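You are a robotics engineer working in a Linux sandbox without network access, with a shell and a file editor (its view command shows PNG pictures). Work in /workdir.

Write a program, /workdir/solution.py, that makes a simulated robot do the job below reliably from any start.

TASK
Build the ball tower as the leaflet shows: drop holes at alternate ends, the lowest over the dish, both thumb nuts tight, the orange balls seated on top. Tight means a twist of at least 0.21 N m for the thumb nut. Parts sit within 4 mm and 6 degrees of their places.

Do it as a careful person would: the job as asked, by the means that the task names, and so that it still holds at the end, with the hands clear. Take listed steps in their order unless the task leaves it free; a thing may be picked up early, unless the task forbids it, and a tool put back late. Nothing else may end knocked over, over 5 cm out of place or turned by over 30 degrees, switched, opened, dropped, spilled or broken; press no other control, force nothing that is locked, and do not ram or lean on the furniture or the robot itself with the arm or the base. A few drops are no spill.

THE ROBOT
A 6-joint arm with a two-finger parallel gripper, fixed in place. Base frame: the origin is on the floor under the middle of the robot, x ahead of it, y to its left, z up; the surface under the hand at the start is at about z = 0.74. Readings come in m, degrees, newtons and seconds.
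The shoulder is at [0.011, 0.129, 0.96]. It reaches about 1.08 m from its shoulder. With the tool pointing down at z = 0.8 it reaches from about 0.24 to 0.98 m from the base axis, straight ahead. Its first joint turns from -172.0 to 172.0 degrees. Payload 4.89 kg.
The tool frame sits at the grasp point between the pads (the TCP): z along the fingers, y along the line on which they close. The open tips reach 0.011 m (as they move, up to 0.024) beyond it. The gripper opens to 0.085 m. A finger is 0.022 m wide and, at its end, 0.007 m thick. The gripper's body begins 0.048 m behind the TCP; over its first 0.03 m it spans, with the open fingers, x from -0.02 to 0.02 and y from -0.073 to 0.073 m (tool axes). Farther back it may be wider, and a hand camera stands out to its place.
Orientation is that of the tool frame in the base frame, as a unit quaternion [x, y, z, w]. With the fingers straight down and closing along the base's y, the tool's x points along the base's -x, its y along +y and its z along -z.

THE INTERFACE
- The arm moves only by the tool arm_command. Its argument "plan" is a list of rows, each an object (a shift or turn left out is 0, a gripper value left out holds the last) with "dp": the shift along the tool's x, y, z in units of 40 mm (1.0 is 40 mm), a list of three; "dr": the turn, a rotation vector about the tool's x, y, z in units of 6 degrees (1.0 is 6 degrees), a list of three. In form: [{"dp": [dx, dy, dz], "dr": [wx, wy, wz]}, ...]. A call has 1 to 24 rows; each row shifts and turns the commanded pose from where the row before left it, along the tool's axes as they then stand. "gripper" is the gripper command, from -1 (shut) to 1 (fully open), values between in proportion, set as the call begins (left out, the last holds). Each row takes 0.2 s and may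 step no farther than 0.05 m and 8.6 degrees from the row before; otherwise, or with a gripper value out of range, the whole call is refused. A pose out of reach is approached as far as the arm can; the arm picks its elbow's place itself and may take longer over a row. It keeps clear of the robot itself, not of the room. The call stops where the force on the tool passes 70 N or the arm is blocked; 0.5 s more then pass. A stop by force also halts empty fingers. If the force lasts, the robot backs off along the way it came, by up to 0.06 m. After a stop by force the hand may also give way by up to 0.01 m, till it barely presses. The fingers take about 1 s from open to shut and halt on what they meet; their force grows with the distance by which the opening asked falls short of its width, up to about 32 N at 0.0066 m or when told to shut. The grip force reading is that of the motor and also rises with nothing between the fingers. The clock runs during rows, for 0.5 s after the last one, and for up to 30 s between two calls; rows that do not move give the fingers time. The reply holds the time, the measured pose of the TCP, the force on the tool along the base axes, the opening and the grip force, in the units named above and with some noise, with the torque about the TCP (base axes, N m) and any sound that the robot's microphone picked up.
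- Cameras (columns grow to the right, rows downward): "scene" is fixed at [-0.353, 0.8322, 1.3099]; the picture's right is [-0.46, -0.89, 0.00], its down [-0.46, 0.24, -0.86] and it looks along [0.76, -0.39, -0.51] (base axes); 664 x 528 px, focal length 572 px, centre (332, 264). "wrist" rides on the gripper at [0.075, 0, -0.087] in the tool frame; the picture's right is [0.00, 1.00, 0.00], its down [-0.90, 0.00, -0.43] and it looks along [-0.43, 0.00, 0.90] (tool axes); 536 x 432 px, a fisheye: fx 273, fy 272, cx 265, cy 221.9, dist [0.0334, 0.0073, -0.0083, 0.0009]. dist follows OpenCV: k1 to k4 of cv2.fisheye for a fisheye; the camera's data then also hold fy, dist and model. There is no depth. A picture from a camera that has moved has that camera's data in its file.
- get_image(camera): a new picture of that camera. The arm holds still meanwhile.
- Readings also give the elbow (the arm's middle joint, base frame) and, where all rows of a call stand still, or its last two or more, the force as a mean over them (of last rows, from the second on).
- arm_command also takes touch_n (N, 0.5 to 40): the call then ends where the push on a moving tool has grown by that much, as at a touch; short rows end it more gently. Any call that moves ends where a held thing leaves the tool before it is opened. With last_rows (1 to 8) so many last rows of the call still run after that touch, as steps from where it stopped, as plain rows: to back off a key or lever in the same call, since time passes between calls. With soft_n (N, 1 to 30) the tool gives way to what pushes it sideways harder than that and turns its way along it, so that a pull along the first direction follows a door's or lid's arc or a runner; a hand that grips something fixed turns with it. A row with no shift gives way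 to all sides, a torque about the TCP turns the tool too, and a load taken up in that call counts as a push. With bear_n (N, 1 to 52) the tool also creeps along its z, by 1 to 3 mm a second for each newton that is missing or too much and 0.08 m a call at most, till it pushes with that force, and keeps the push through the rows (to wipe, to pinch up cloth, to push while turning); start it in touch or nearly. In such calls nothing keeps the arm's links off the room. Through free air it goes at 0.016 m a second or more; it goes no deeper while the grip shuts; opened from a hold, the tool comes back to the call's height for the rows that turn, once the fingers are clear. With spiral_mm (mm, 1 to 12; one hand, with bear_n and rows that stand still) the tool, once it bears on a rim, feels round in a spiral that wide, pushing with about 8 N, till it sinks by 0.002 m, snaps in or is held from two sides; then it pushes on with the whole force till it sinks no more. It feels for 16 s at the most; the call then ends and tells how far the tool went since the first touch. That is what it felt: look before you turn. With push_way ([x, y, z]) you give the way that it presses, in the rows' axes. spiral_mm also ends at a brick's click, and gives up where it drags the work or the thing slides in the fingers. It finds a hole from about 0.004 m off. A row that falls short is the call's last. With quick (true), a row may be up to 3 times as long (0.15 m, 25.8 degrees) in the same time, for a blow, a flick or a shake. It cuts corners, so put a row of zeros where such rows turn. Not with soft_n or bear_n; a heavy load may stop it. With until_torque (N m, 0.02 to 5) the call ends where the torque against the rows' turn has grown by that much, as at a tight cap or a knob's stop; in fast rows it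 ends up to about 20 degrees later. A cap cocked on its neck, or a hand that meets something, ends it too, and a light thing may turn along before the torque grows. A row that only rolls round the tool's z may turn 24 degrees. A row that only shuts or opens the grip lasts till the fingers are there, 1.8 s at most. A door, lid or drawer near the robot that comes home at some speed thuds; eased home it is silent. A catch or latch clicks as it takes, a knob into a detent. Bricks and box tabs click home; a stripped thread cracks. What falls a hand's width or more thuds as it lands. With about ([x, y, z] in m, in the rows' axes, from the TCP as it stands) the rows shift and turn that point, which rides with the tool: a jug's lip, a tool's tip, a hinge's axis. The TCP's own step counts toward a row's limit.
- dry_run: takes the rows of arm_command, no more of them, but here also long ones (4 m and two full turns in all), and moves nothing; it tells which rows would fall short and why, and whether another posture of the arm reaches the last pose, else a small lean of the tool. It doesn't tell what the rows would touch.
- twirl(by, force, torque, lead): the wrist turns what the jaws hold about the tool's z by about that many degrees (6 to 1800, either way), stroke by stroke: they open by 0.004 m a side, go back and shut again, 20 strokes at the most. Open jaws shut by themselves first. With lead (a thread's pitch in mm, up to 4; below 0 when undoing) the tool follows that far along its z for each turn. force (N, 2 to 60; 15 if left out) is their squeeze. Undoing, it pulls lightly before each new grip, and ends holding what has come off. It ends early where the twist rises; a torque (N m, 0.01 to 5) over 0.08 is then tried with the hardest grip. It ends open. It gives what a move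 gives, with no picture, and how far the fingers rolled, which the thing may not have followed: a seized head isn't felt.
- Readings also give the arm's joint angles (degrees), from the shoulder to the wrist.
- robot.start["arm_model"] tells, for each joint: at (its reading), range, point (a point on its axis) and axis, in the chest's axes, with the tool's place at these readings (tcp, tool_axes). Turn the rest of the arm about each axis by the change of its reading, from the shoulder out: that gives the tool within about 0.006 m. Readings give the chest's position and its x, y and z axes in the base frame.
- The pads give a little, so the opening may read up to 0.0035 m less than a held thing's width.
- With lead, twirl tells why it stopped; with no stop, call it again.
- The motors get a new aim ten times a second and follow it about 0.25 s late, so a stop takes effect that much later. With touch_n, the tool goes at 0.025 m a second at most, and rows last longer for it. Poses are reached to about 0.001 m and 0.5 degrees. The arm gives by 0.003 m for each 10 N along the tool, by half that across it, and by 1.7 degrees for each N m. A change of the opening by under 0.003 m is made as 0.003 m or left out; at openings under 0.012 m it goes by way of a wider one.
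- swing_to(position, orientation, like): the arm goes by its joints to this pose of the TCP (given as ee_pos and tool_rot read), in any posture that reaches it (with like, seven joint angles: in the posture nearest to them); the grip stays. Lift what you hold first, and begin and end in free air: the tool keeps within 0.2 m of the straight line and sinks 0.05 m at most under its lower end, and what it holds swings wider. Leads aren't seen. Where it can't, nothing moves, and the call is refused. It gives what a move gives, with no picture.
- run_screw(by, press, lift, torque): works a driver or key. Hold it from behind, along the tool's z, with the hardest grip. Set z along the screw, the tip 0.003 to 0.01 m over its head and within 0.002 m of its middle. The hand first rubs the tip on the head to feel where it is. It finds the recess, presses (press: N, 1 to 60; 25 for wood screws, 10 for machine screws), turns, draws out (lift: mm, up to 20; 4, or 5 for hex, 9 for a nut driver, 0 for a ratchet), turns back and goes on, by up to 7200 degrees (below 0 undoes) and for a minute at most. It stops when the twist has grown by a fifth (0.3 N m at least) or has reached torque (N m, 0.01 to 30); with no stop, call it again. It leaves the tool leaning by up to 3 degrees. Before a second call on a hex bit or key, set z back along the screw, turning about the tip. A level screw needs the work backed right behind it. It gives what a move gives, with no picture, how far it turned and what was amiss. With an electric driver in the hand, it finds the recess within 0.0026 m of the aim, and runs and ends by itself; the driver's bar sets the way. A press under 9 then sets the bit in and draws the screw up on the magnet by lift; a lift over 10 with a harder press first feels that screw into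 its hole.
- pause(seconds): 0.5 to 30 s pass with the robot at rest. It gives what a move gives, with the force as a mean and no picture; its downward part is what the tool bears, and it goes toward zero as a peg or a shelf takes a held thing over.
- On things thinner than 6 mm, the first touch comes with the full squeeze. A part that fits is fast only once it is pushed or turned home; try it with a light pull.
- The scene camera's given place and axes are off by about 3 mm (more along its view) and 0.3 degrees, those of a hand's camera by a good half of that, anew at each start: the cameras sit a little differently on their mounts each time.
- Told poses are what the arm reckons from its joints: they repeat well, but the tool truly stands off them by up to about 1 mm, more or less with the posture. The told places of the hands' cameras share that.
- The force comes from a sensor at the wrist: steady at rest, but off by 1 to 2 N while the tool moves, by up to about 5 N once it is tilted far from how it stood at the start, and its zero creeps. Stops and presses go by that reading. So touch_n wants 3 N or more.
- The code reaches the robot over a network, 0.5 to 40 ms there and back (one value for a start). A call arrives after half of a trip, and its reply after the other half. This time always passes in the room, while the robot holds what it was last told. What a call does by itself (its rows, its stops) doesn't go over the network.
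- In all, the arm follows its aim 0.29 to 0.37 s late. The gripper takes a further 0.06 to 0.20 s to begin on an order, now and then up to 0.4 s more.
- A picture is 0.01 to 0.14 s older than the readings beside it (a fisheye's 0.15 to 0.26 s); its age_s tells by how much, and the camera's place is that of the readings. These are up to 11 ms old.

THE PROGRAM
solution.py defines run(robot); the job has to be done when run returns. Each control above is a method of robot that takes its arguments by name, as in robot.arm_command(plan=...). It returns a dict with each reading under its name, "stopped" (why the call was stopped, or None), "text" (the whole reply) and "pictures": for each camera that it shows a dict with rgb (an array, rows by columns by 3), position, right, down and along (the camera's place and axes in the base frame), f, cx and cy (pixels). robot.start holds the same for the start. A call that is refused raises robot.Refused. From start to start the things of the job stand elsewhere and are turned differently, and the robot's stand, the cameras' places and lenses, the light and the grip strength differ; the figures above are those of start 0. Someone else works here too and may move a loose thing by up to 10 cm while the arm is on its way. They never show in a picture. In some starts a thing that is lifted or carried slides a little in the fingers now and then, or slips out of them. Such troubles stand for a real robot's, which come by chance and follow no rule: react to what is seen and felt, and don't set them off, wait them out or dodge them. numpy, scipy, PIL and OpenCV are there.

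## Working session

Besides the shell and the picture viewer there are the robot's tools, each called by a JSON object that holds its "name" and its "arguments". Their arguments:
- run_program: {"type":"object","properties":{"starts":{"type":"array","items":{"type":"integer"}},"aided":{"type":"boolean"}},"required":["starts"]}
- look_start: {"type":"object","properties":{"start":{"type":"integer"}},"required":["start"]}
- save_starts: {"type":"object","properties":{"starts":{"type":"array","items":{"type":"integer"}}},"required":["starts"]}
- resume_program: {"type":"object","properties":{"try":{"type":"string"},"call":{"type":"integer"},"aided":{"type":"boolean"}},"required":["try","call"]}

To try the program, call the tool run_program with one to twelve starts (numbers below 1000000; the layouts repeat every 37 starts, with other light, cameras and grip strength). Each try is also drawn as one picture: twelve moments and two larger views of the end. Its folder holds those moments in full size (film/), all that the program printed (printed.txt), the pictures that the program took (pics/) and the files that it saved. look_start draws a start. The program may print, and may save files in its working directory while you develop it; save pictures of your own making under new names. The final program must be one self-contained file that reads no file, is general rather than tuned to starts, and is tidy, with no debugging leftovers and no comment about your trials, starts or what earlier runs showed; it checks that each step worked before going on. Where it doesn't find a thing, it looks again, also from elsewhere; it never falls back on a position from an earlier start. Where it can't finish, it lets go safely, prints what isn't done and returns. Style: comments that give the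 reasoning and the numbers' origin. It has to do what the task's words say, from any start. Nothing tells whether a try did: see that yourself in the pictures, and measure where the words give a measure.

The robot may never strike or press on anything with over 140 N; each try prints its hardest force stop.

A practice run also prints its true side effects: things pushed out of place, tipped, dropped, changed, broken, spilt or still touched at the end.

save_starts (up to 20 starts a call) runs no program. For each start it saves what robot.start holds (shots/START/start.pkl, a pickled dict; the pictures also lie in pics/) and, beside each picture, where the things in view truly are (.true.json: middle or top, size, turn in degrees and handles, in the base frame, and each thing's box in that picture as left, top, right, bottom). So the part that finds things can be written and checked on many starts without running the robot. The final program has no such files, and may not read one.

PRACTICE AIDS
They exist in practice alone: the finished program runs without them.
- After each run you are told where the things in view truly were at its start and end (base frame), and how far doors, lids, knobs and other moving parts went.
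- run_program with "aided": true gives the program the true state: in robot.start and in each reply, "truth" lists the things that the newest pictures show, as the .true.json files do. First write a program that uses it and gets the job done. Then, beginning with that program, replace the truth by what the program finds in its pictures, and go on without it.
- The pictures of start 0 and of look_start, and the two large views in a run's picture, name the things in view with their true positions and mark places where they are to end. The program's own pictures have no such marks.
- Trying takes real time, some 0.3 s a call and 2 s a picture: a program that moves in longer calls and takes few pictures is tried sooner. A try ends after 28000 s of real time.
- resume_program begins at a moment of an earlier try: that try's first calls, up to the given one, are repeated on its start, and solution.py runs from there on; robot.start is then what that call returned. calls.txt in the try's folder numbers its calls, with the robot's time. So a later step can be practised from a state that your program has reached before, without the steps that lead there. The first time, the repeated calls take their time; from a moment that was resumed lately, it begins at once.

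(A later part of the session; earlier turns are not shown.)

```bash
cd /workdir && cat src/g_build.py src/z_run.py
```

```text
# --------------------------------------------------------------------------------------
# The steps of the leaflet
# --------------------------------------------------------------------------------------

def leaflet_places():
    """Where each part belongs, in the base's own frame and in the leaflet's order."""
    level = BOXES["base"][2]
    places = [Part("dish", [DROP_X, 0, level])]
    for count, name in enumerate(RAMPS):
        places += [Part("spacer", [x, 0, level]) for x in (-ROD_X, ROD_X)]
        level += ROUND["spacer"][1]
        places.append(Part("ramp", [0, 0, level], turn([0, 0, 180 * count]), name))
        level += BOXES["ramp"][2]
    places.append(Part("bar", [0, 0, level]))
    level += BOXES["bar"][2]
    places += [Part("nut", [x, 0, level]) for x in (-ROD_X, ROD_X)]
    # The balls sink into their seats, and the funnel's spout goes through the bar's plate.
    places += [Part("ball", [x, 0, level - 0.004]) for x in SEATS_X]
    return places + [Part("funnel", [FUNNEL_X, 0, level - 0.008])]


# How well a part's outline has to match for it to count as in its place.
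SEEN = {"dish": 0.5, "spacer": 0.36, "ramp": 0.5, "bar": 0.5, "nut": 0.36, "ball": 0.4, "funnel": 0.52}


def raised(place, height):
    """The same place, with the part's underside at this height above the floor."""
    return Part(place.kind, [*place.origin[:2], height - TABLE], place.frame, place.name)


class Builder(Worker):
    """Builds the tower. Places are parts given in the base's own frame, so they follow the base."""

    def target(self, place):
        return place.carried(self.bench.base.origin, self.bench.base.frame)

    def pose(self, place, up=0.0):
        """Where the hand has to be for the held part to be so far above its place."""
        point, frame = hand_pose(self.held, self.target(place))
        return point + up * UP, frame

    def height_over(self, place):
        return self.arm.p[2] - self.pose(place)[0][2]

    def fetch(self, place, rise):
        """Takes a part for this place. Gives the place, turned to suit the arm."""
        bench, targets = self.bench, turned_ways(self.target(place))

        def grip_for(part):
            return choose_grip(bench, part, firm_grips(part),
                               lambda held, gap: bench.best_pose(held, targets, gap, rise)[1])

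        for _ in range(7):
            parts = sorted(self.loose(place.name), key=lambda part: (part.lying, self.kin.polar(part.origin)[0]))
            # One that has fallen onto the tower would be built in under the next level.
            parts = [part for part in parts if floor_under(part.centre, [bench.base]) > TABLE] or parts
            for part in parts:
                grip = grip_for(part)
                if grip:
                    self.take(part, grip)
                    target, trouble = bench.best_pose(self.held, targets, grip.opening, rise)
                    if trouble == np.inf and np.linalg.norm(self.held.centre - grip.held.centre) > 0.005:
                        raise Mishap("the %s sits badly in the fingers" % part.name)
                    return target.in_tool(bench.base.origin, bench.base.frame)
            self.bring_near(parts, grip_for)
        raise Failed("the %s cannot be gripped so that it can be built in" % place.name)

    def sight(self, place, up):
        """Measures the held part and the tower in the same pictures, so that the camera's errors cancel."""
        views = []
        # A long part would hide the rods, so it is held to one side of them and then to the other.
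        for aside in (0.045, -0.045) if place.kind in BOXES else (0,):
            point, frame = self.pose(place, up)
            # The picture ends 0.13 m from the tool's axis, and the rod on the camera's side has to be well within it.
            farthest = max((self.bench.base.at(x, 0, ROD_TOP - TABLE) - point) @ frame[:, 0] for x in (-ROD_X, ROD_X))
            ahead = max(0, farthest - 0.11) * (place.kind in BOXES)
            if self.travel(point + aside * frame[:, 1] + ahead * np.cross(UP, frame[:, 1]), frame):
                view = self.look()
                views.append(view.without(self.fit_held(view).solid()))
        if not views:
            raise Mishap("there is no clear way to the tower with the %s" % place.name)
        base = fit(self.bench.base, views)
        say(self, 'sight', base.match, (base.origin - self.bench.base.origin)[:2] * 1000, end=' ')
        if base.match < 0.47:
            raise Mishap("the base is not where it was")
        if place.kind in ("spacer", "ramp", "bar", "nut"):
            base.rods_only = True
            base = fit(base, views, ON_TABLE * [[0.03], [0.03], [0.01]], (2.5, 1.5, 1.5))
            say(self, base.match, end=' ')
            base.rods_only = False
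        self.bench.base = base

    def settle(self, point, frame):
        """Puts the hand within 0.35 mm of a pose, or as near as it will go.

        The arm steps on a grid of 1 mm and 0.5 degrees. A short detour with the tool
        turned shifts that grid, so each return ends with another error.
        """
        arm = self.arm
        self.move(point, frame, step=0.011, still=2)
        for count in range(8):
            twist = turn_between(frame, arm.frame)[2] * (self.held.kind in BOXES)
            if np.hypot(*(arm.p - point)[:2]) + ROD_X * abs(np.radians(twist)) < 0.00035 + 0.00004 * count:
                break
            first, second = turn(3 * heading(137 * count)), turn(3 * heading(137 * count + 90))
            arm.follow([point + 0.012 * UP, point + 0.012 * UP, point + 0.003 * UP, point],
                       [first @ frame, second @ frame, frame, frame], still=2)
        self.check_hold()
        say(self, 'settle', count, (arm.p - point)[:2] * 1000, twist, end=' ')

    def wriggle(self, down):
        """Presses the part down a little while its holes are drawn round and across the rods."""
        arm, steps = self.arm, np.arange(1, 17)
        # Two circles of 1 mm, with twists of 0.5 degrees: the least steps that the arm makes.
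        circles = 0.001 * heading(45 * steps) * (steps < 16)[:, None]
        points = arm.p + circles - down * np.minimum(1, steps / 8)[:, None] * UP
        twists = 0.5 * np.sin(np.radians(112.5 * steps)) * (self.held.kind in BOXES)
        arm.follow(points, turn(twists[:, None] * UP) @ arm.frame, still=2)
        self.check_hold()

    def ease(self, free_force):
        """Steps away from whatever presses on the part's side. The holes have 1 mm of play."""
        for _ in range(4):
            push = (self.arm.force - free_force) * [1, 1, 0]
            if np.linalg.norm(push) < 1.2:
                break
            self.move(self.arm.p + 0.001 * unit(push), still=3)
            say(self, 'ease', self.arm.force - free_force, end=' ')

    def lift_level(self):
        """Lifts the part 3 mm off what it has caught on, and gives the height of that.

        Caught at one end, a part swings in the fingers, so it is levelled about its higher end.
        """
        arm = self.arm
        arm.wait(2)
        held = self.fit_held(self.look(), caught=True)
        caught = held.at(np.copysign(ROD_X, held.frame[2, 0]) * (held.kind in BOXES), 0, 0)
        spin = turn(np.degrees(np.cross(held.frame[:, 2], UP)))
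        self.move(caught + spin @ (arm.p - caught) + 0.003 * UP, spin @ arm.frame, step=0.004, still=3)
        say(self, 'level', np.degrees(np.cross(held.frame[:, 2], UP)), (caught[2] - ROD_TOP) * 1000, end=' ')
        return caught[2]

    def has_swung(self):
        """Whether the part has turned in the fingers. That takes too little force to be felt."""
        before = self.held
        self.fit_held(self.look(), caught=True)
        # Two fits of a part that sits still differ by up to 0.4 degrees.
        swung, self.held = np.linalg.norm(turn_between(before.frame, self.held.frame)) > 0.75, before
        return swung

    def work_down(self, place, mouth):
        """Lowers a part to its place, and frees it where it catches. False if it will not go in.

        The force reading is off by up to 2 N while the tool moves, so 4 N and more count as a catch.
        """
        arm, seat = self.arm, self.target(place).origin[2]
        line, frame, free_force = arm.p, arm.frame, arm.force
        # Ledges are passed wriggling. Long parts always catch on the step below the thread, so it is one.
        ledges, catches = [THREAD_END] * (place.kind in BOXES), 0
        # With only one end on its rod, a long part would wedge at about 3 degrees. So it is checked well before that.
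        check = gate = [mouth - 0.0035] * (place.kind in BOXES)
        while catches < 7:
            # Rows drift by the error of the tool's axes, so the way is taken in stages of 40 mm.
            height = seat + self.height_over(place)
            ahead = [ledge + 0.002 for ledge in ledges if height - 0.04 < ledge < height - 0.001]
            goal = max(ahead + check + [height - 0.04, seat - 0.003])
            arrived = self.move([*line[:2], arm.p[2] + goal - height], frame, step=0.004, touch_n=6, still=3)
            say(self, '\n   down', self.height_over(place) * 1000, arm.force - free_force, arrived, end=' ')
            if self.height_over(place) < 0.003:
                return True
            if arrived and np.hypot(*(arm.force - free_force)[:2]) > 1.2:
                self.ease(free_force)
                line = arm.p
            # Under more than a light load the rods only sway along with a wriggle.
            for _ in range(2 if goal in ahead and arrived else 0):
                if (arm.force - free_force)[2] < 4:
                    self.wriggle(0.002)
            caught = not arrived or (arm.force - free_force)[2] > 4
            if goal in check and not caught:
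                caught, check = self.has_swung(), []
            if caught:
                catches += 1
                if self.lift_level() > mouth - 0.005:
                    if mouth in ledges:
                        break
                    ledges, check = ledges + [mouth], gate
                # After each swing the hand has to lean more, till in the end it would meet a rod on the way down.
                _, trouble = self.bench.best_pose(self.held, [self.target(place)], self.grip.opening, mouth - seat)
                if place.kind in BOXES and trouble == np.inf:
                    raise Mishap("the %s has swung too far in the fingers" % place.name)
                self.ease(free_force)
                line, frame = arm.p, arm.frame
        return False

    def thread(self, place, mouth=ROD_TOP):
        """Brings the held part down over the rods, or into a hole whose mouth is at this height."""
        arm, over = self.arm, raised(place, mouth)
        for offset in SEARCH:
            self.sight(over, 0.034)
            point, frame = self.pose(over, 0.005)
            self.settle(point + offset @ [np.cross(UP, frame[:, 1]), frame[:, 1]], frame)
            if self.work_down(place, mouth):
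                return
            self.move([*arm.p[:2], point[2] + 0.03], step=0.005)
        raise Mishap("the %s does not go in" % place.name)

    def add_threaded(self, place):
        """A spacer, ramp or bar."""
        if place.kind == "spacer":
            # The palm would meet the rod's top, so a spacer slides the rest of the way by itself.
            place = raised(place, ROD_TOP - 0.062)
        rise = ROD_TOP - self.target(place).origin[2] + 0.025
        self.thread(self.fetch(place, rise))
        self.let_go(rise)

    def add_funnel(self, place):
        self.thread(self.fetch(place, 0.045), TABLE + self.bench.base.stack)
        self.let_go(0.045)

    def add_loose(self, place):
        """The dish or a ball: lowered till it rests."""
        rise = max(0.04, ROD_TOP + 0.02 - self.target(place).origin[2])
        place = self.fetch(place, rise)
        self.sight(place, rise)
        self.move(*self.pose(place, 0.016), step=0.005, touch_n=7, still=2)
        self.move(*self.pose(place, -0.006), step=0.002, touch_n=3.5, still=2)
        say(self, 'rest', self.height_over(place) * 1000)
        self.let_go(rise)

    def add_nut(self, place):
        """The nut slides over the rod's tip down to the thread, and is twirled from there."""
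        arm = self.arm
        self.thread(self.fetch(raised(place, THREAD_START), 0.018))
        # The pads centre the nut one way; the other way it is where it was last seen in them.
        nut = Part("nut", [*(arm.p + self.held.centre[0] * arm.frame[:, 0])[:2], THREAD_START])
        self.held = None
        arm.wait(3, gap=self.grip.opening)
        self.tighten(place, nut)

    def tighten(self, place, nut):
        """Twirls a nut that is on its rod till it is tight. The open fingers are round it or above it."""
        arm = self.arm
        # Twirling turns about the tool's axis, so that has to be the rod's.
        grip = Grip(nut, nut.origin, hand_frame(bearing(arm.frame[:, 0])), self.grip.width, 0.005, self.grip.opening)
        self.move(grip.point, grip.frame, step=0.005, touch_n=7, still=2)
        seated = grip.point[2] + self.target(place).origin[2] - nut.origin[2]
        # Tight is 0.21 N m. Weak pads slip at not much more, so the last tries ask for less.
        for torque in (0.26, 0.26, 0.26, 0.26, 0.235, 0.22, 0.215):
            # The hand follows the thread down, in these three turns no farther than the nut's seat.
            lead = np.clip((arm.p[2] - seated) * 1000 / 3, 0.01, PITCH)
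            arm.note(self.robot.twirl(by=1080, force=30, torque=torque, lead=float(lead)))
            say(self, '\n  twirl', arm.reply["fingers rolled"], (arm.p[2] - seated) * 1000, arm.stopped, end=' ')
            if arm.stopped:
                break
        tight = "torque asked" in (arm.stopped or "")
        # A twirl may stop at a peak that is 0.05 N m over what the nut then holds. For a margin the nut is
        # turned on, to 0.34 N m or as far as the pads take it. The base would only slide at about 0.5 N m.
        for _ in range(2 if tight else 0):
            arm.note(self.robot.twirl(by=120, force=30, torque=0.34, lead=0.01))
            say(self, '\n  extra', arm.reply["fingers rolled"], arm.stopped, end=' ')
        self.let_go(0.04)
        if not tight:
            raise Mishap("a thumb nut does not come tight")

    def finish_nut(self, place, views):
        """Tightens a nut that these pictures show on its rod. False if there is none."""
        heights = np.linspace(self.target(place).origin[2], THREAD_START, 4)
        nut = max((self.seen_at(raised(place, height), views) for height in heights), key=lambda nut: nut.match)
        say(self, 'on rod', nut.match, nut.origin[2] * 1000)
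        if nut.match < SEEN["nut"]:
            return False
        nut.origin[:2] = self.target(place).origin[:2]
        self.grip = choose_grip(self.bench, nut, firm_grips(nut), lambda held, gap: 0)
        if self.grip is None:
            raise Failed("the hand cannot get at a thumb nut on its rod")
        self.go(self.grip.point + 0.04 * UP, self.grip.frame, gap=self.grip.opening)
        self.tighten(place, nut)
        return self.is_seated(place, [self.look()])

    def seen_at(self, place, views):
        """The part of this place as the pictures show it. If it is not within 3.5 mm, it does not match."""
        target = self.target(place)
        target.shape = "nut on rod" if place.kind == "nut" else place.kind
        seen = fit(target, views)
        say(self, '%.2f/%.1f' % (seen.match, np.linalg.norm(seen.origin - target.origin) * 1000), end=' ')
        seen.match *= np.linalg.norm(seen.origin - target.origin) < 0.0035
        return seen

    def is_seated(self, place, views):
        """Whether any of these pictures shows the part in its place."""
        say(self, '\n SEATED', place.name, end=' ')
        seated = any(self.seen_at(place, [view]).match > SEEN[place.kind] for view in views)
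        say(self, '')
        return seated

    def add(self, place):
        {"spacer": self.add_threaded, "ramp": self.add_threaded, "bar": self.add_threaded,
         "nut": self.add_nut, "funnel": self.add_funnel}.get(place.kind, self.add_loose)(place)
        if not self.is_seated(place, [self.look()]):
            raise Mishap("the %s is not to be seen in its place" % place.name)

    def bring_base_in(self):
        """Nuts are twirled with the hand upright, which it cannot be beyond 0.865 m. So a base that
        stands too far off is drawn nearer, by less than the 5 cm that things may move."""
        arm, bench, base = self.arm, self.bench, self.bench.base

        def far_rod(tower):
            return max(self.kin.polar(tower.at(x, 0, 0))[0] for x in (-ROD_X, ROD_X))

        def margin(change):
            edges = np.vstack([base.moved(t * change).at(base_outline(UP)[:, :3]) for t in (0.5, 1)])
            return bench.margin(edges, [part.solid() for part in bench.things]).min()

        if far_rod(base) < 0.866 or base.built:
            return
        azimuth = self.kin.polar(base.origin)[1]
        changes = [np.append(-pull * heading(azimuth + skew), [0, 0, spin])
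                   for pull in (0.03, 0.037, 0.044) for skew in range(-40, 41, 10) for spin in range(-20, 21, 5)]
        change = min(changes, key=lambda change: far_rod(base.moved(change)) + abs(change[5]) / 1000
                     + 10 * max(0, 0.004 - margin(change)))
        say(self, 'base', change * [1000, 1000, 1, 1, 1, 1], margin(change), far_rod(base.moved(change)))
        goal = base.moved(change)
        solids = [part.solid() for part in bench.things] + goal.solids()
        grip = choose_grip(bench, base, firm_grips(base),
                           lambda held, gap: bench.trouble(*hand_poses(held, [goal]), gap, 0.12, solids)[0])
        if grip is None:
            raise Failed("the base stands too far off, and the hand cannot get at it")
        self.go(grip.point + 0.12 * UP, grip.frame, gap=OPEN)
        bench.base = fit(base, [self.look()])
        point, frame = hand_pose(grip.held, bench.base)
        if bench.base.match < 0.4 or not self.move(point, frame, step=0.005, touch_n=7):
            raise Mishap("the base is not where it was")
        arm.wait(4, gap=grip.width - 0.007)
        self.move(*hand_pose(grip.held, goal), step=0.004, still=2)
        arm.wait(4, gap=OPEN)
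        self.move(arm.p + 0.12 * UP, step=0.015, still=3)
        bench.base = goal
        self.find_base()
        say(self, 'base', bench.base.match, (bench.base.origin - goal.origin) * 1000)

    def get_clear(self):
        """Straight up: off the rods, or away from the things on the table."""
        arm, base = self.arm, self.bench.base
        if not self.held:
            arm.wait(3, gap=max(arm.gap, self.grip.opening if self.grip else 0))
        by_tower = base and np.hypot(*(arm.p - base.origin)[:2]) < 0.14
        arm.line([*arm.p[:2], max(arm.p[2], ROD_TOP + 0.06 if by_tower else TABLE + 0.1)], step=0.01, still=2)

    def empty_hand(self):
        """Puts the held part down upright if that can be done, else as it was found."""
        if self.held:
            part = self.held.carried(self.arm.p, self.arm.frame)
            for tilt in (0, self.grip.part.tilt):
                free = itertools.islice(self.bench.free_spots(part, tilt), 10)
                spots = [way for spot in free for way in turned_ways(spot)]
                if spots and self.bench.best_pose(self.held, spots, self.grip.opening, HOVER)[1] < np.inf:
                    return self.put_down(spots)
            raise Failed("there is no room to put the %s down" % part.name)

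    def recover(self, place):
        """Gets the hand clear and empty and looks at the bench anew. True if the part is in place after all."""
        bench, spot = self.bench, self.arm.p
        self.get_clear()
        if self.held:
            # The way down has to keep off the base, but the part may hide that from the camera.
            with contextlib.suppress(Failed):
                self.find_base()
            self.empty_hand()
        views = self.find_base()
        self.review(views + self.views_round(spot))
        seat = self.target(place).origin
        bench.things = [part for part in bench.things if np.linalg.norm(part.origin - seat) > 0.004]
        if sum(part.kind == place.kind for part in bench.things + bench.base.built) == KIT[place.kind]:
            return False
        return self.finish_nut(place, views) if place.kind == "nut" else self.is_seated(place, views)

    def build_in(self, place):
        for attempt in range(8):
            try:
                if not (attempt and self.recover(place)):
                    self.bring_base_in()
                    self.add(place)
                self.bench.base.built.append(place)
                return
            except (Mishap, self.robot.Refused) as mishap:
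                print("Trying again, since %s." % mishap)
                say(self, "MISHAP")
        raise Failed("the %s could not be built in" % place.name)

    def missing(self):
        """The places of the leaflet that are still to be filled."""
        built = self.bench.base.built if self.bench.base else []
        return [place for place in leaflet_places()
                if not any(np.allclose(place.origin, done.origin) for done in built)]

    def build(self):
        for _ in range(3):
            for place in self.missing():
                self.build_in(place)
            # What only rests on top may have been brushed off since it was put there.
            views, base = self.find_base(), self.bench.base
            base.built = [place for place in base.built
                          if place.kind not in ("ball", "funnel") or self.is_seated(place, views)]
            if not self.missing():
                return
        raise Failed("a part does not stay on top of the tower")

    def withdraw(self):
        """Puts down what is still in the fingers, and takes the hand up and away."""
        for _ in range(3):
            try:
                self.get_clear()
                self.empty_hand()
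                self.go(self.kin.at(0.45, self.kin.polar(self.arm.p)[1], TRAVEL + 0.06), self.arm.frame)
                return
            except (Failed, self.robot.Refused):
                continue


def run(robot):
    builder = Builder(robot)
    try:
        builder.survey()
        builder.build()
        outcome = "The tower is built."
    except Exception as reason:         # whatever the fault, the hand still has to let go and get clear
        outcome = "Stopped: %s. Not built in: %s." % (reason, ", ".join(place.name for place in builder.missing()))
    builder.withdraw()
    print(outcome)
```

```bash
cd /workdir && cat src/e_bench.py
```

```text
# --------------------------------------------------------------------------------------
# What lies where, and how the hand can get at it
# --------------------------------------------------------------------------------------

class Bench:
    """The base with what is built on it, the loose things, and a map of the other clutter."""

    def __init__(self, kin):
        self.kin, self.base, self.things = kin, None, []
        self.map = self.room_map = self.table_spots = None
        self.failed_grips, self.false_finds = [], []

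    def note_clutter(self, views):
        """Whatever is not plain grey table and not a known thing counts as clutter."""
        self.map = top = TopView(views, TABLE + 0.008, 0.002)
        _, saturation, value = cv2.split(cv2.cvtColor(top.colour / top.table_colour(), cv2.COLOR_RGB2HSV))
        marked = (np.abs(top.edges) > 0.7) | (saturation > 0.14) | (value > 1.5) | (value < 0.3)
        blocked = ndimage.binary_opening(marked)
        cells = np.argwhere(blocked)
        # Thin marks a little way from a known thing are its shadow's edge.
        reach = np.where(ndimage.binary_opening(blocked, iterations=3)[blocked], 0.014, 0.035)
        for part in [self.base] + self.things:
            blocked[tuple(cells[part.solid().distance(top.place(cells)) < reach].T)] = False
        self.room_map = ndimage.distance_transform_edt(np.pad(~blocked[1:-1, 1:-1], 1)) * top.cell
        # Between the places where the kit lies there is sure to be table.
        leaflets = sorted((part for part in self.things if part.kind == "leaflet"),
                          key=lambda part: np.linalg.norm(part.origin - self.base.origin))
        ends = [part.at(x * (part.kind in BOXES), 0, 0)
                for part in [self.base] + self.things for x in (-0.09, 0.09) if part not in leaflets[1:]]
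        inside = np.zeros(blocked.shape, np.uint8)
        cv2.fillConvexPoly(inside, cv2.convexHull(top.index(np.array(ends))[:, ::-1].copy()), 1)
        self.table_spots = top.place(7 * np.argwhere(inside[::7, ::7])) * [1, 1, 0] + TABLE * UP

    def room(self, points):
        """Distance over the table from these points to the nearest clutter."""
        index = np.clip(self.map.index(points), 0, np.array(self.room_map.shape) - 1)
        return self.room_map[index[..., 0], index[..., 1]]

    def solids(self, but=None):
        return [part.solid() for part in self.things if part is not but] + (self.base.solids() if self.base else [])

    def margin(self, points, solids):
        """Distance over the table from these points to anything at all."""
        low = points * [1, 1, 0] + (TABLE + 0.005) * UP
        return np.minimum.reduce([self.room(points)] + [solid.distance(low) for solid in solids])

    def free_spots(self, part, tilt=0.0):
        """Copies of a part that rest on bare table, no two alike; first those that are roomy, handy and near."""
        long = part.kind in BOXES
        yaws = np.arange(0, 180, 15) if long else np.zeros(1)
        along = np.linspace(-0.11, 0.11, 9)[:, None, None] * heading(yaws) * long
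        margins = self.margin(self.table_spots[:, None, None] + along, self.solids(but=part)).min(1)
        # One that is put down on an edge needs room to tip over.
        margins -= part.band[0] / 2 + 0.012 * bool(tilt)
        roomy = 0.06 if tilt else 0.03
        radii = np.hypot(*(self.table_spots - self.kin.origin).T[:2])
        by_tower, way = (np.hypot(*(self.table_spots - other.centre).T[:2]) for other in (self.base, part))
        costs = np.maximum(0, np.abs(radii - 0.6) - 0.12) + np.maximum(0, 0.25 - by_tower) + 0.6 * way
        costs = costs[:, None] / 0.1 + np.maximum(0, roomy - margins) / 0.008
        costs[margins < 0.008] = np.inf
        while np.isfinite(costs.min()):
            i, j = np.unravel_index(np.argmin(costs), costs.shape)
            near = np.linalg.norm(self.table_spots - self.table_spots[i], axis=1) < 0.04
            costs[np.ix_(near, np.abs(wrap(2 * (yaws - yaws[j]))) < 50)] = np.inf
            for flip in (0, 180)[:1 + long]:
                yield resting(part.kind, self.table_spots[i], yaws[j] + flip, tilt, name=part.name)

    def trouble(self, points, frames, gap, rise, solids):
        """For each hand pose, how tight it is to come down to it by rise: 0 is roomy, inf impossible."""
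        balls = hand_balls(gap)
        centres = points[:, None] + np.einsum("nij,mj->nmi", frames, balls[:, :3])
        # The clutter is up to about 30 mm high.
        gaps = np.maximum(self.room(centres), centres[..., 2] - TABLE - 0.03) - balls[:, 3]
        # Where a finger tip would meet the table first, the part is let go that much above it.
        drop = np.maximum(0, TABLE - np.min(centres[..., 2] - balls[:, 3], 1))
        cost, ups = np.where(drop < 0.003, 0.0, np.inf), way_up(frames)
        for height in np.linspace(0, rise, 4):
            alive = np.flatnonzero(np.isfinite(cost))
            q = self.kin.joints(points[alive] + height * ups[alive], frames[alive])
            reached = ~np.isnan(q[:, 0])
            cost[alive[~reached]] = np.inf
            alive, q = alive[reached], q[reached]
            hand, arm = clearance(self.kin, q, balls, solids)
            tight = 4 * np.maximum(0, 1 - hand / 0.008) ** 2 + 8 * np.maximum(0, 1 - arm / 0.025) ** 2
            # Stay off the last joint's stops and the stretched elbow, to leave room for corrections.
            tight += np.abs(q[:, 5]) / 400 + np.maximum(0, np.abs(q[:, 5]) - 150) / 15 + np.maximum(0, 22 - q[:, 2]) / 7
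            cost[alive] = np.where((hand > 0.001) & (arm > 0.003), np.maximum(cost[alive], tight), np.inf)
        return cost + np.clip(1 - gaps.min(1) / 0.008, 0, 2) + drop / 0.001

    def best_pose(self, held, targets, gap, rise, but=None):
        """The target that is the least trouble to put the held part at, and that trouble."""
        costs = self.trouble(*hand_poses(held, targets), gap, rise, self.solids(but))
        return targets[np.argmin(costs)], costs.min()


class Grip:
    """A way to hold a part: the hand's pose, its opening on the way down, and the width held."""

    def __init__(self, part, spot, frame, width, bite, opening, cost=0.0):
        self.part, self.frame, self.width, self.opening, self.cost = part, frame, width, opening, cost
        # The finger tips reach 5 mm past the spot, but their lowest corner, open or shut,
        # stays bite above what the part rests on.
        corners = np.array([(x, y * (gap / 2 + 0.007), tip_reach(gap))
                            for x in (-0.011, 0.011) for y in (-1, 1) for gap in (width, opening)])
        self.point = spot - (tip_reach(width) - 0.005) * frame[:, 2]
        too_deep = max(0, part.floor + bite - self.point[2] - np.min(corners @ frame[2]))
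        # Leaning pads reach lowest with a corner, so that is brought toward the spot of a lying part.
        slope, up = frame[2, 0], way_up(frame)
        aside = slope * min(0.011, too_deep / max(slope ** 2, 1e-9)) * part.lying
        self.point += aside * frame[:, 0] + (too_deep - aside * slope) / up[2] * up
        self.held = part.in_tool(self.point, frame)
        self.spot = (spot - part.origin) @ part.frame

    def is_like(self, other):
        return np.hypot(*(self.point - other.point)[:2]) < 0.012 and abs(self.frame[:, 1] @ other.frame[:, 1]) > 0.85


# How far above a part's underside the finger tips stay. On a spacer that clears the tray's
# pegs; on funnel and ball it clears the top bar once they are seated.
BITE = {"spacer": 0.012, "nut": 0.002, "dish": 0.003, "funnel": 0.013, "ball": 0.0045, "ramp": 0.002, "bar": 0.012,
        "base": 0.004}


def firm_grips(part):
    """Grips with the pads flat on the part's sides, so that it stays just as it lay."""
    if part.lying:
        return []
    leans = [0] if part.kind == "nut" else [0, 6, -6, 12, -12, 18, -18, 24, -24, 32, -32, 40, -40, 48, -48]
    if part.kind in ROUND:
        width = 2 * ROUND[part.kind][0]
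        ways = [(azimuth, 0.0) for azimuth in range(0, 360, 15)]
    else:
        # Long parts are carried by their middle. The base is only dragged, so an end will do.
        offsets = (0, 0.11, -0.11) if part.kind == "base" else (-0.02, -0.035, -0.05, 0, 0.02, 0.035)
        width = BOXES[part.kind][1]
        ways = [(part.yaw + flip, sign * offset) for flip, sign in ((0, 1), (180, -1)) for offset in offsets]
    # The deeper a spacer sits in the fingers, the farther it may slide in them.
    bites = [BITE[part.kind]] + [0.003] * int(part.kind == "spacer" and part.floor < TABLE + 0.002)
    return [Grip(part, part.at(offset, 0, 0), hand_frame(azimuth, lean), width, bite, min(width + play, OPEN),
                 abs(lean) / 12 + min(abs(offset) / 0.03, 2) + (play < 0.01) + bite / 0.01)
            for azimuth, offset in ways for lean in leans for play in (0.016, 0.007) for bite in bites]


def round_grips(part, tilt):
    """Grips across the band of a round part that is to be put down at this tilt. To stand it up, the hand
    leans by half the change toward the end that is to be the top, and then as far the other way."""
    axis, change = part.frame[:, 2], abs(part.tilt - tilt)
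    ends = [part] + [resting("spacer", part.centre, bearing(-axis), 90, part.floor)] * part.rolled
    azimuths = range(0, 360, 15) if abs(axis[2]) > 0.996 else (bearing(axis), bearing(-axis))
    width, bite = part.band[0], 0.0015 if part.lying else BITE[part.kind]
    # A spacer is taken nearer its top. The camera is in the way of leaning far to its side.
    return [Grip(end, end.at(0, 0, (end.band[2] + 0.003 * part.rolled) * part.lying), hand_frame(azimuth, lean),
                 width, bite, width + play, abs(abs(lean + change / 13) - change / 2) / 15 + (play < 0.01))
            for end in ends for azimuth in azimuths for play in (0.016, 0.007)
            for lean in (-65, -58, -52, -45, -38, -30, -20, -10, 0, 10, 20, 26, 32, 38, 45, 52)]


def rough_grips(part):
    """Grips from any side, between its outermost points, on a round part that has rolled up against something."""
    rims = part.at(np.vstack([arc(z * UP, radius, 36)[:, :3] for radius, z in PROFILES[part.kind]]))
    grips = []
    for azimuth in range(0, 360, 15):
        along = rims @ heading(azimuth + 90)
        first, last = rims[along < along.min() + 0.001].mean(0), rims[along > along.max() - 0.001].mean(0)
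        askew = np.degrees(np.arccos(min(1, unit(last - first) @ heading(azimuth + 90))))
        middle = np.append((first + last)[:2] / 2, min(first[2], last[2]))
        # It may turn in the fingers till they hold it where it is thinnest.
        width, opening = min(part.height, part.band[0]), round(np.ptp(along) + 0.01, 3)
        grips += [Grip(part, middle + offset * heading(azimuth), hand_frame(azimuth, lean), width, 0.0015, opening,
                       4 + askew / 10 + abs(offset) / 0.005 + abs(lean) / 20)
                  for lean in (0, 20, -20, 40, -40) for offset in (0, 0.005, -0.005, 0.009, -0.009)]
    return grips


def long_grips(part, leans, offsets):
    """Grips across a long part however it lies, with the hand tipped sideways if need be."""
    width, thickness, height = part.band
    grips = []
    for flip, lean, side in itertools.product((0, 180), leans, range(-48, 49, 3)):
        frame = hand_frame(part.yaw + flip, lean, side)
        up, near = way_up(frame), np.sign(way_up(frame) @ part.frame[:, 1])
        across, upward = np.abs([frame[:, 1], up] @ part.frame)[:, 1:]

        def pinch(places, middle, size, axis=0, bite=0.001, play=0.006, sink=0.008):
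            """Adds grips at these places along the part, on a piece of its cross-section, along an axis of that."""
            span, corner = across @ size, (upward[1 - axis] * size[1 - axis] - upward[axis] * size[axis]) / 2
            # More askew than the piece's diagonal and 9 degrees for friction, the pads may roll it out.
            rolls = bearing([across[axis], across[1 - axis]]) > bearing([size[axis], size[1 - axis]]) + 9
            for x in places if across[axis] > 0.65 else ():
                grip = Grip(part, part.at(x, *middle) - sink * up, frame, min(span, size[axis]), bite, span + play)
                # How far the tips get past the lower of the two upper corners.
                tips = grip.point + tip_reach(span) * frame[:, 2]
                past = corner - (tips - part.at(x, *middle)) @ up + 0.008 * abs(frame[2, 0])
                grip.cost = (abs(lean) / 20 + abs(side) / 6 + abs(x) / 0.04 + max(0, 0.006 - past) / 0.001
                             + 10 * (1 - across[axis] + rolls))
                grips.extend([grip] * int(past > 0.002))

        pinch(offsets, (0, height), (width, thickness))
        if across[1] > 0.9:
            # One on its side is taken by its upper edge, so that the lower finger clears the table when it is tipped.
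            pinch(offsets, (near * (width / 2 - 0.008), height), (0.016, thickness), axis=1, bite=0.018)
        # Where the upper finger cannot get past, it goes into the ramp's channel or the bar's big hole,
        # and the two take the wall.
        elif part.kind == "ramp" and not part.lying and abs(side) > 6 and abs(lean) < 20:
            pinch((0, 0.03, 0.05), (near * 0.01375, 0.011), (0.0065, 0.008))
        elif part.kind == "bar" and not part.lying and abs(side) > 6 and abs(lean) < 35:
            # A leaning finger only fits into the hole with a corner.
            pinch((FUNNEL_X,), (near * 0.016, height), (0.004, thickness), play=0.015, sink=0.008 - 0.0004 * abs(lean))
    return grips


def loose_grips(part, tilt):
    """Grips that are only good for putting a part down elsewhere, at this tilt."""
    if part.kind in ROUND:
        return round_grips(part, tilt) + (rough_grips(part) if abs(part.tilt - tilt) < 5 else [])
    return long_grips(part, range(-50, 51, 10), (0, 0.03, -0.03, 0.06, -0.06, 0.09, -0.09))


def end_grips(part):
    """Grips on a long part's end, with the fingers pointing in along it."""
    return [grip for grip in long_grips(part, (-58, -52, -45, -38, 38, 45, 52), (0.09, -0.09))
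            if grip.spot[0] * (grip.frame[:, 2] @ part.frame[:, 0]) < 0]


def swing(held, spot):
    """Hand poses that bring a long part, held by one end and standing steeply on the other, down to a spot.
    On the way the hand comes upright, and the part turns between the pads."""
    pads = np.array([0, 0, 0.017])
    end = np.sign((pads - held.origin) @ held.frame[:, 0])
    foot, axis = spot.at(-end * BOXES[spot.kind][0] / 2, 0, 0), -end * spot.frame[:, 1]
    point, frame = hand_pose(held, spot.moved(np.append(0 * UP, 75 * axis), foot))
    t = np.linspace(0, 1, 36)[:, None]
    frames = frame @ turn(t * turn_between(frame, hand_frame(bearing(np.cross(frame[:, 1], -UP)))))
    # It ends 12 mm short of the table; the rest goes by touch.
    return foot + turn(-72 * t * axis) @ (point + frame @ pads - foot) - frames @ pads, frames


def hand_poses(held, targets):
    """Where the hand has to be for the held part to be at each target."""
    frames = np.array([target.frame @ held.frame.T for target in targets])
    return np.array([target.origin for target in targets]) - frames @ held.origin, frames


def hand_pose(held, target):
    return [table[0] for table in hand_poses(held, [target])]


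def turned_ways(target):
    """A round part is as well placed however it is turned about the upright."""
    if target.kind not in ROUND:
        return [target]
    return [target.moved(np.array([0, 0, 0, 0, 0, yaw])) for yaw in range(0, 360, 15)]


def choose_grip(bench, part, grips, place_cost):
    """The least troublesome grip, counting what place_cost makes of it; None if none will do.

    Costs only rank the choices. One unit is 12 degrees of lean, or a hand that passes 4 mm from a thing.
    """
    costs = np.array([grip.cost + 3.0 * sum(grip.is_like(other) for other in bench.failed_grips) for grip in grips])
    for opening in {grip.opening for grip in grips}:
        some = [i for i, grip in enumerate(grips) if grip.opening == opening]
        costs[some] += bench.trouble(np.array([grips[i].point for i in some]), np.array([grips[i].frame for i in some]),
                                     opening, HOVER, bench.solids(but=part))
    best, least = None, np.inf
    for i in np.argsort(costs)[:250]:
        if costs[i] < least:
            total = costs[i] + place_cost(grips[i].held, grips[i].opening)
            if total < least:
                best, least = grips[i], total
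    return best
```

```bash
cd /workdir && ls runs/072_start213 runs/072_start214 && ls runs/072_start213/pics | wc -l && tail -60 runs/072_start214/calls.txt | cut -c1-220; cat t/ends.py; cat t/dev.py | head -120; cat t/e12.py; cat resume.txt
```

```text
runs/072_start213:
calls.txt
film
film.png
pics
printed.txt
solution.py

runs/072_start214:
calls.txt
film
film.png
pics
printed.txt
solution.py
528
454 945.1 s arm_command
455 945.1 s get_image
456 946.8 s arm_command
457 948.5 s arm_command
458 949.5 s arm_command
459 951.1 s arm_command
460 952.3 s arm_command
461 1019.0 s twirl
462 1084.8 s twirl
463 1121.7 s twirl
464 1134.8 s twirl
465 1147.2 s twirl
466 1148.6 s arm_command
467 1150.4 s arm_command
468 1150.4 s get_image
469 1153.4 s arm_command
470 1156.6 s arm_command
471 1159.6 s arm_command
472 1159.6 s get_image
473 1162.8 s arm_command
474 1164.8 s arm_command
475 1166.7 s arm_command
476 1167.7 s arm_command
477 1169.5 s arm_command
478 1170.9 s arm_command
479 1173.0 s arm_command
480 1178.0 s arm_command
481 1180.0 s arm_command
482 1180.0 s get_image
483 1184.0 s arm_command
484 1184.0 s get_image
485 1188.1 s arm_command
486 1188.1 s get_image
487 1192.1 s arm_command
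488 1192.1 s get_image
489 1197.0 s arm_command
490 1197.0 s get_image
491 1199.0 s arm_command
492 1199.1 s get_image
493 1201.1 s arm_command
494 1201.1 s get_image
495 1205.8 s arm_command
496 1209.0 s arm_command
497 1212.2 s arm_command
498 1215.2 s arm_command
499 1215.2 s get_image
500 1219.3 s arm_command
501 1219.3 s get_image
502 1223.3 s arm_command
503 1223.3 s get_image
504 1225.4 s arm_command
505 1228.8 s arm_command
506 1232.0 s arm_command
507 1235.0 s arm_command
508 1235.0 s get_image
509 1239.2 s arm_command
510 1240.6 s arm_command
511 1242.7 s arm_command
512 1245.1 s arm_command
513 1246.9 s arm_command
"""end check: the program's last pictures of each try, cropped about the tower"""
import sys,glob,json,numpy as np,cv2
sys.path.insert(0,'/workdir')
run=sys.argv[1]; tiles=[]
for d in sorted(glob.glob(f'runs/{run}_start*')):
    im=cv2.imread(d+'/film.png'); big=im[600:1000,640:1280]
    pics=sorted(glob.glob(d+'/pics/*_wrist.png'))
    t=cv2.imread(pics[-1]); t=t[:340,70:470]; t=cv2.resize(t,(400,340))
    cv2.putText(t,d[-3:],(5,25),0,.8,(0,255,255),2); tiles.append(t)
while len(tiles)%4: tiles.append(np.zeros_like(tiles[0]))
cv2.imwrite('v/a.png',np.vstack([np.hstack(tiles[i:i+4]) for i in range(0,len(tiles),4)]))

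import pickle,glob,time,os
np.set_printoptions(legacy='1.25',precision=2,suppress=True,linewidth=200)
def loaded(robot,cls=Worker):
    """dev only: a worker with the saved survey of this start"""
    s=int(os.getcwd().split('start')[1].split('_')[0]); f=sorted(glob.glob('/workdir/runs/0[014][812]_start%d/log.pkl'%s))[-1]
    w=cls(robot); m,L=pickle.load(open(f.replace('log.pkl','found.pkl'),'rb')); L0=pickle.load(open(f,'rb'))[0]; w.mount=Mount(*L0[0][1:4]); w.mount.set(m)
    F=[Part(k,o,fr,n) for k,o,fr,n,_ in L]; w.bench.base=Tower([p for p in F if p.kind=='base'][0]); w.bench.things=[p for p in F if p.kind!='base']
    V=[View(pic,p,gap,w.mount) for tag,pic,p,Fr,gap in L0 if tag in 'sb']; w.bench.note_clutter(V)
    w.arm.line([*w.arm.p[:2], TRAVEL]); return logged(w)
def dump(p): return p and (p.kind,p.origin,p.frame,p.name)
def state(w):
    b=w.bench; return dict(held=dump(w.held),base=dump(b.base),built=b.base and len(b.base.built),things=[dump(p) for p in b.things],mount=(w.mount.error,w.mount.told_place,w.mount.told_axes),
        grip=w.grip and dict(w.grip.__dict__,held=dump(w.grip.held),part=None),calls=w.robot.n,truth=w.robot.truth)
class Counted:
    def __init__(s,r): s.r=r; s.n=0; s.truth=None; s.start=r.start; s.Refused=r.Refused
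    def __getattr__(s,k):
        f=getattr(s.r,k)
        def g(**a):
            r=f(**a); s.n+=1; s.truth=r.get('truth')
            for l in r['text'].split('\n'):
                if l.startswith(('heard','the ','out of')) and not (l=='heard: thud' and 'gripper' in a and a['gripper']>-.5): print('[%s]'%l[:50],end=' ')
            return r
        return g
def logged(w):
    w.nv=0; look=w.look; w.robot=w.arm.robot=Counted(w.robot)
    def lk(*a,**k):
        v=look(*a,**k); d=dict(v.data); d['rgb']=cv2.imencode('.png',d['rgb'])[1]
        pickle.dump((d,v.tcp,v.frame,w.arm.gap,state(w)),open('view%03d.pkl'%w.nv,'wb')); w.nv+=1
        if w.bench.map is not None and not os.path.exists('map.pkl'):
            b=w.bench; pickle.dump((b.map.corner,b.map.cell,b.map.height,np.float32(b.room_map),b.table_spots),open('map.pkl','wb'))
        return v
    w.look=lk; return w
def restore(w,folder,i):
    """dev only: the worker's knowledge as it was at picture i of a run"""
    st=pickle.load(open(folder+'/view%03d.pkl'%i,'rb'))[4]; b=w.bench; P=lambda d: d and Part(*d)
    w.mount.told_place,w.mount.told_axes=st['mount'][1:]; w.mount.set(st['mount'][0])
    b.base=Tower(P(st['base'])); b.base.built=leaflet_places()[:st['built']]; b.things=[P(d) for d in st['things']]; w.held=P(st['held'])
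    if st['grip']: w.grip=Grip.__new__(Grip); w.grip.__dict__.update(st['grip']); w.grip.held=P(w.grip.held)
    b.map=TopView.__new__(TopView); b.map.supports=(); b.map.corner,b.map.cell,b.map.height,b.room_map,b.table_spots=pickle.load(open(folder+'/map.pkl','rb')); return w
def say(w,*a,end='\n'):
    print(*[round(float(x),2) if isinstance(x,float) else x for x in a],end=end if end!='\n' else ' | t%.0f c%d v%d\n'%(w.arm.reply['time_s'],w.robot.n,w.nv-1))
class Again:
    """dev only: a robot whose start has the arm model also after a resume"""
    def __init__(s,robot):
        n=int(os.getcwd().split('start')[1].split('_')[0]); s.r=robot; s0=pickle.load(open('/workdir/shots/%d/start.pkl'%(n%37),'rb'))
        s.start={**s0,**robot.start,'pictures':s0['pictures']}
    def __getattr__(s,k): return getattr(s.r,k)

def run(robot):
    """dev: resume from /workdir/resume.txt: start -> (folder, view, recover first?, parts to add)"""
    s=int(os.getcwd().split('start')[1].split('_')[0]); folder,v,rec,more=eval(open('/workdir/resume.txt').read())[s]
    w=restore(logged(Builder(Again(robot))),'/workdir/runs/%s_start%d'%(folder,s),v); b=w.bench; t0=time.process_time(); res='DONE'
    try:
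        if rec:
            w.held=None
            b.things=[p for p in b.things if not (isinstance(rec,str) and p.name==rec)]
            w.recover(w.missing()[0])
        for place in w.missing()[:more]: w.build_in(place)
    except Failed as e:
        res='FAILED %s'%e; say(w,res); w.look()
    print(' '*3000); print(res,'cpu %.0f'%(time.process_time()-t0))
{86:('056',180,0,1),74:('056',54,0,1),121:('056',68,0,2)}
```

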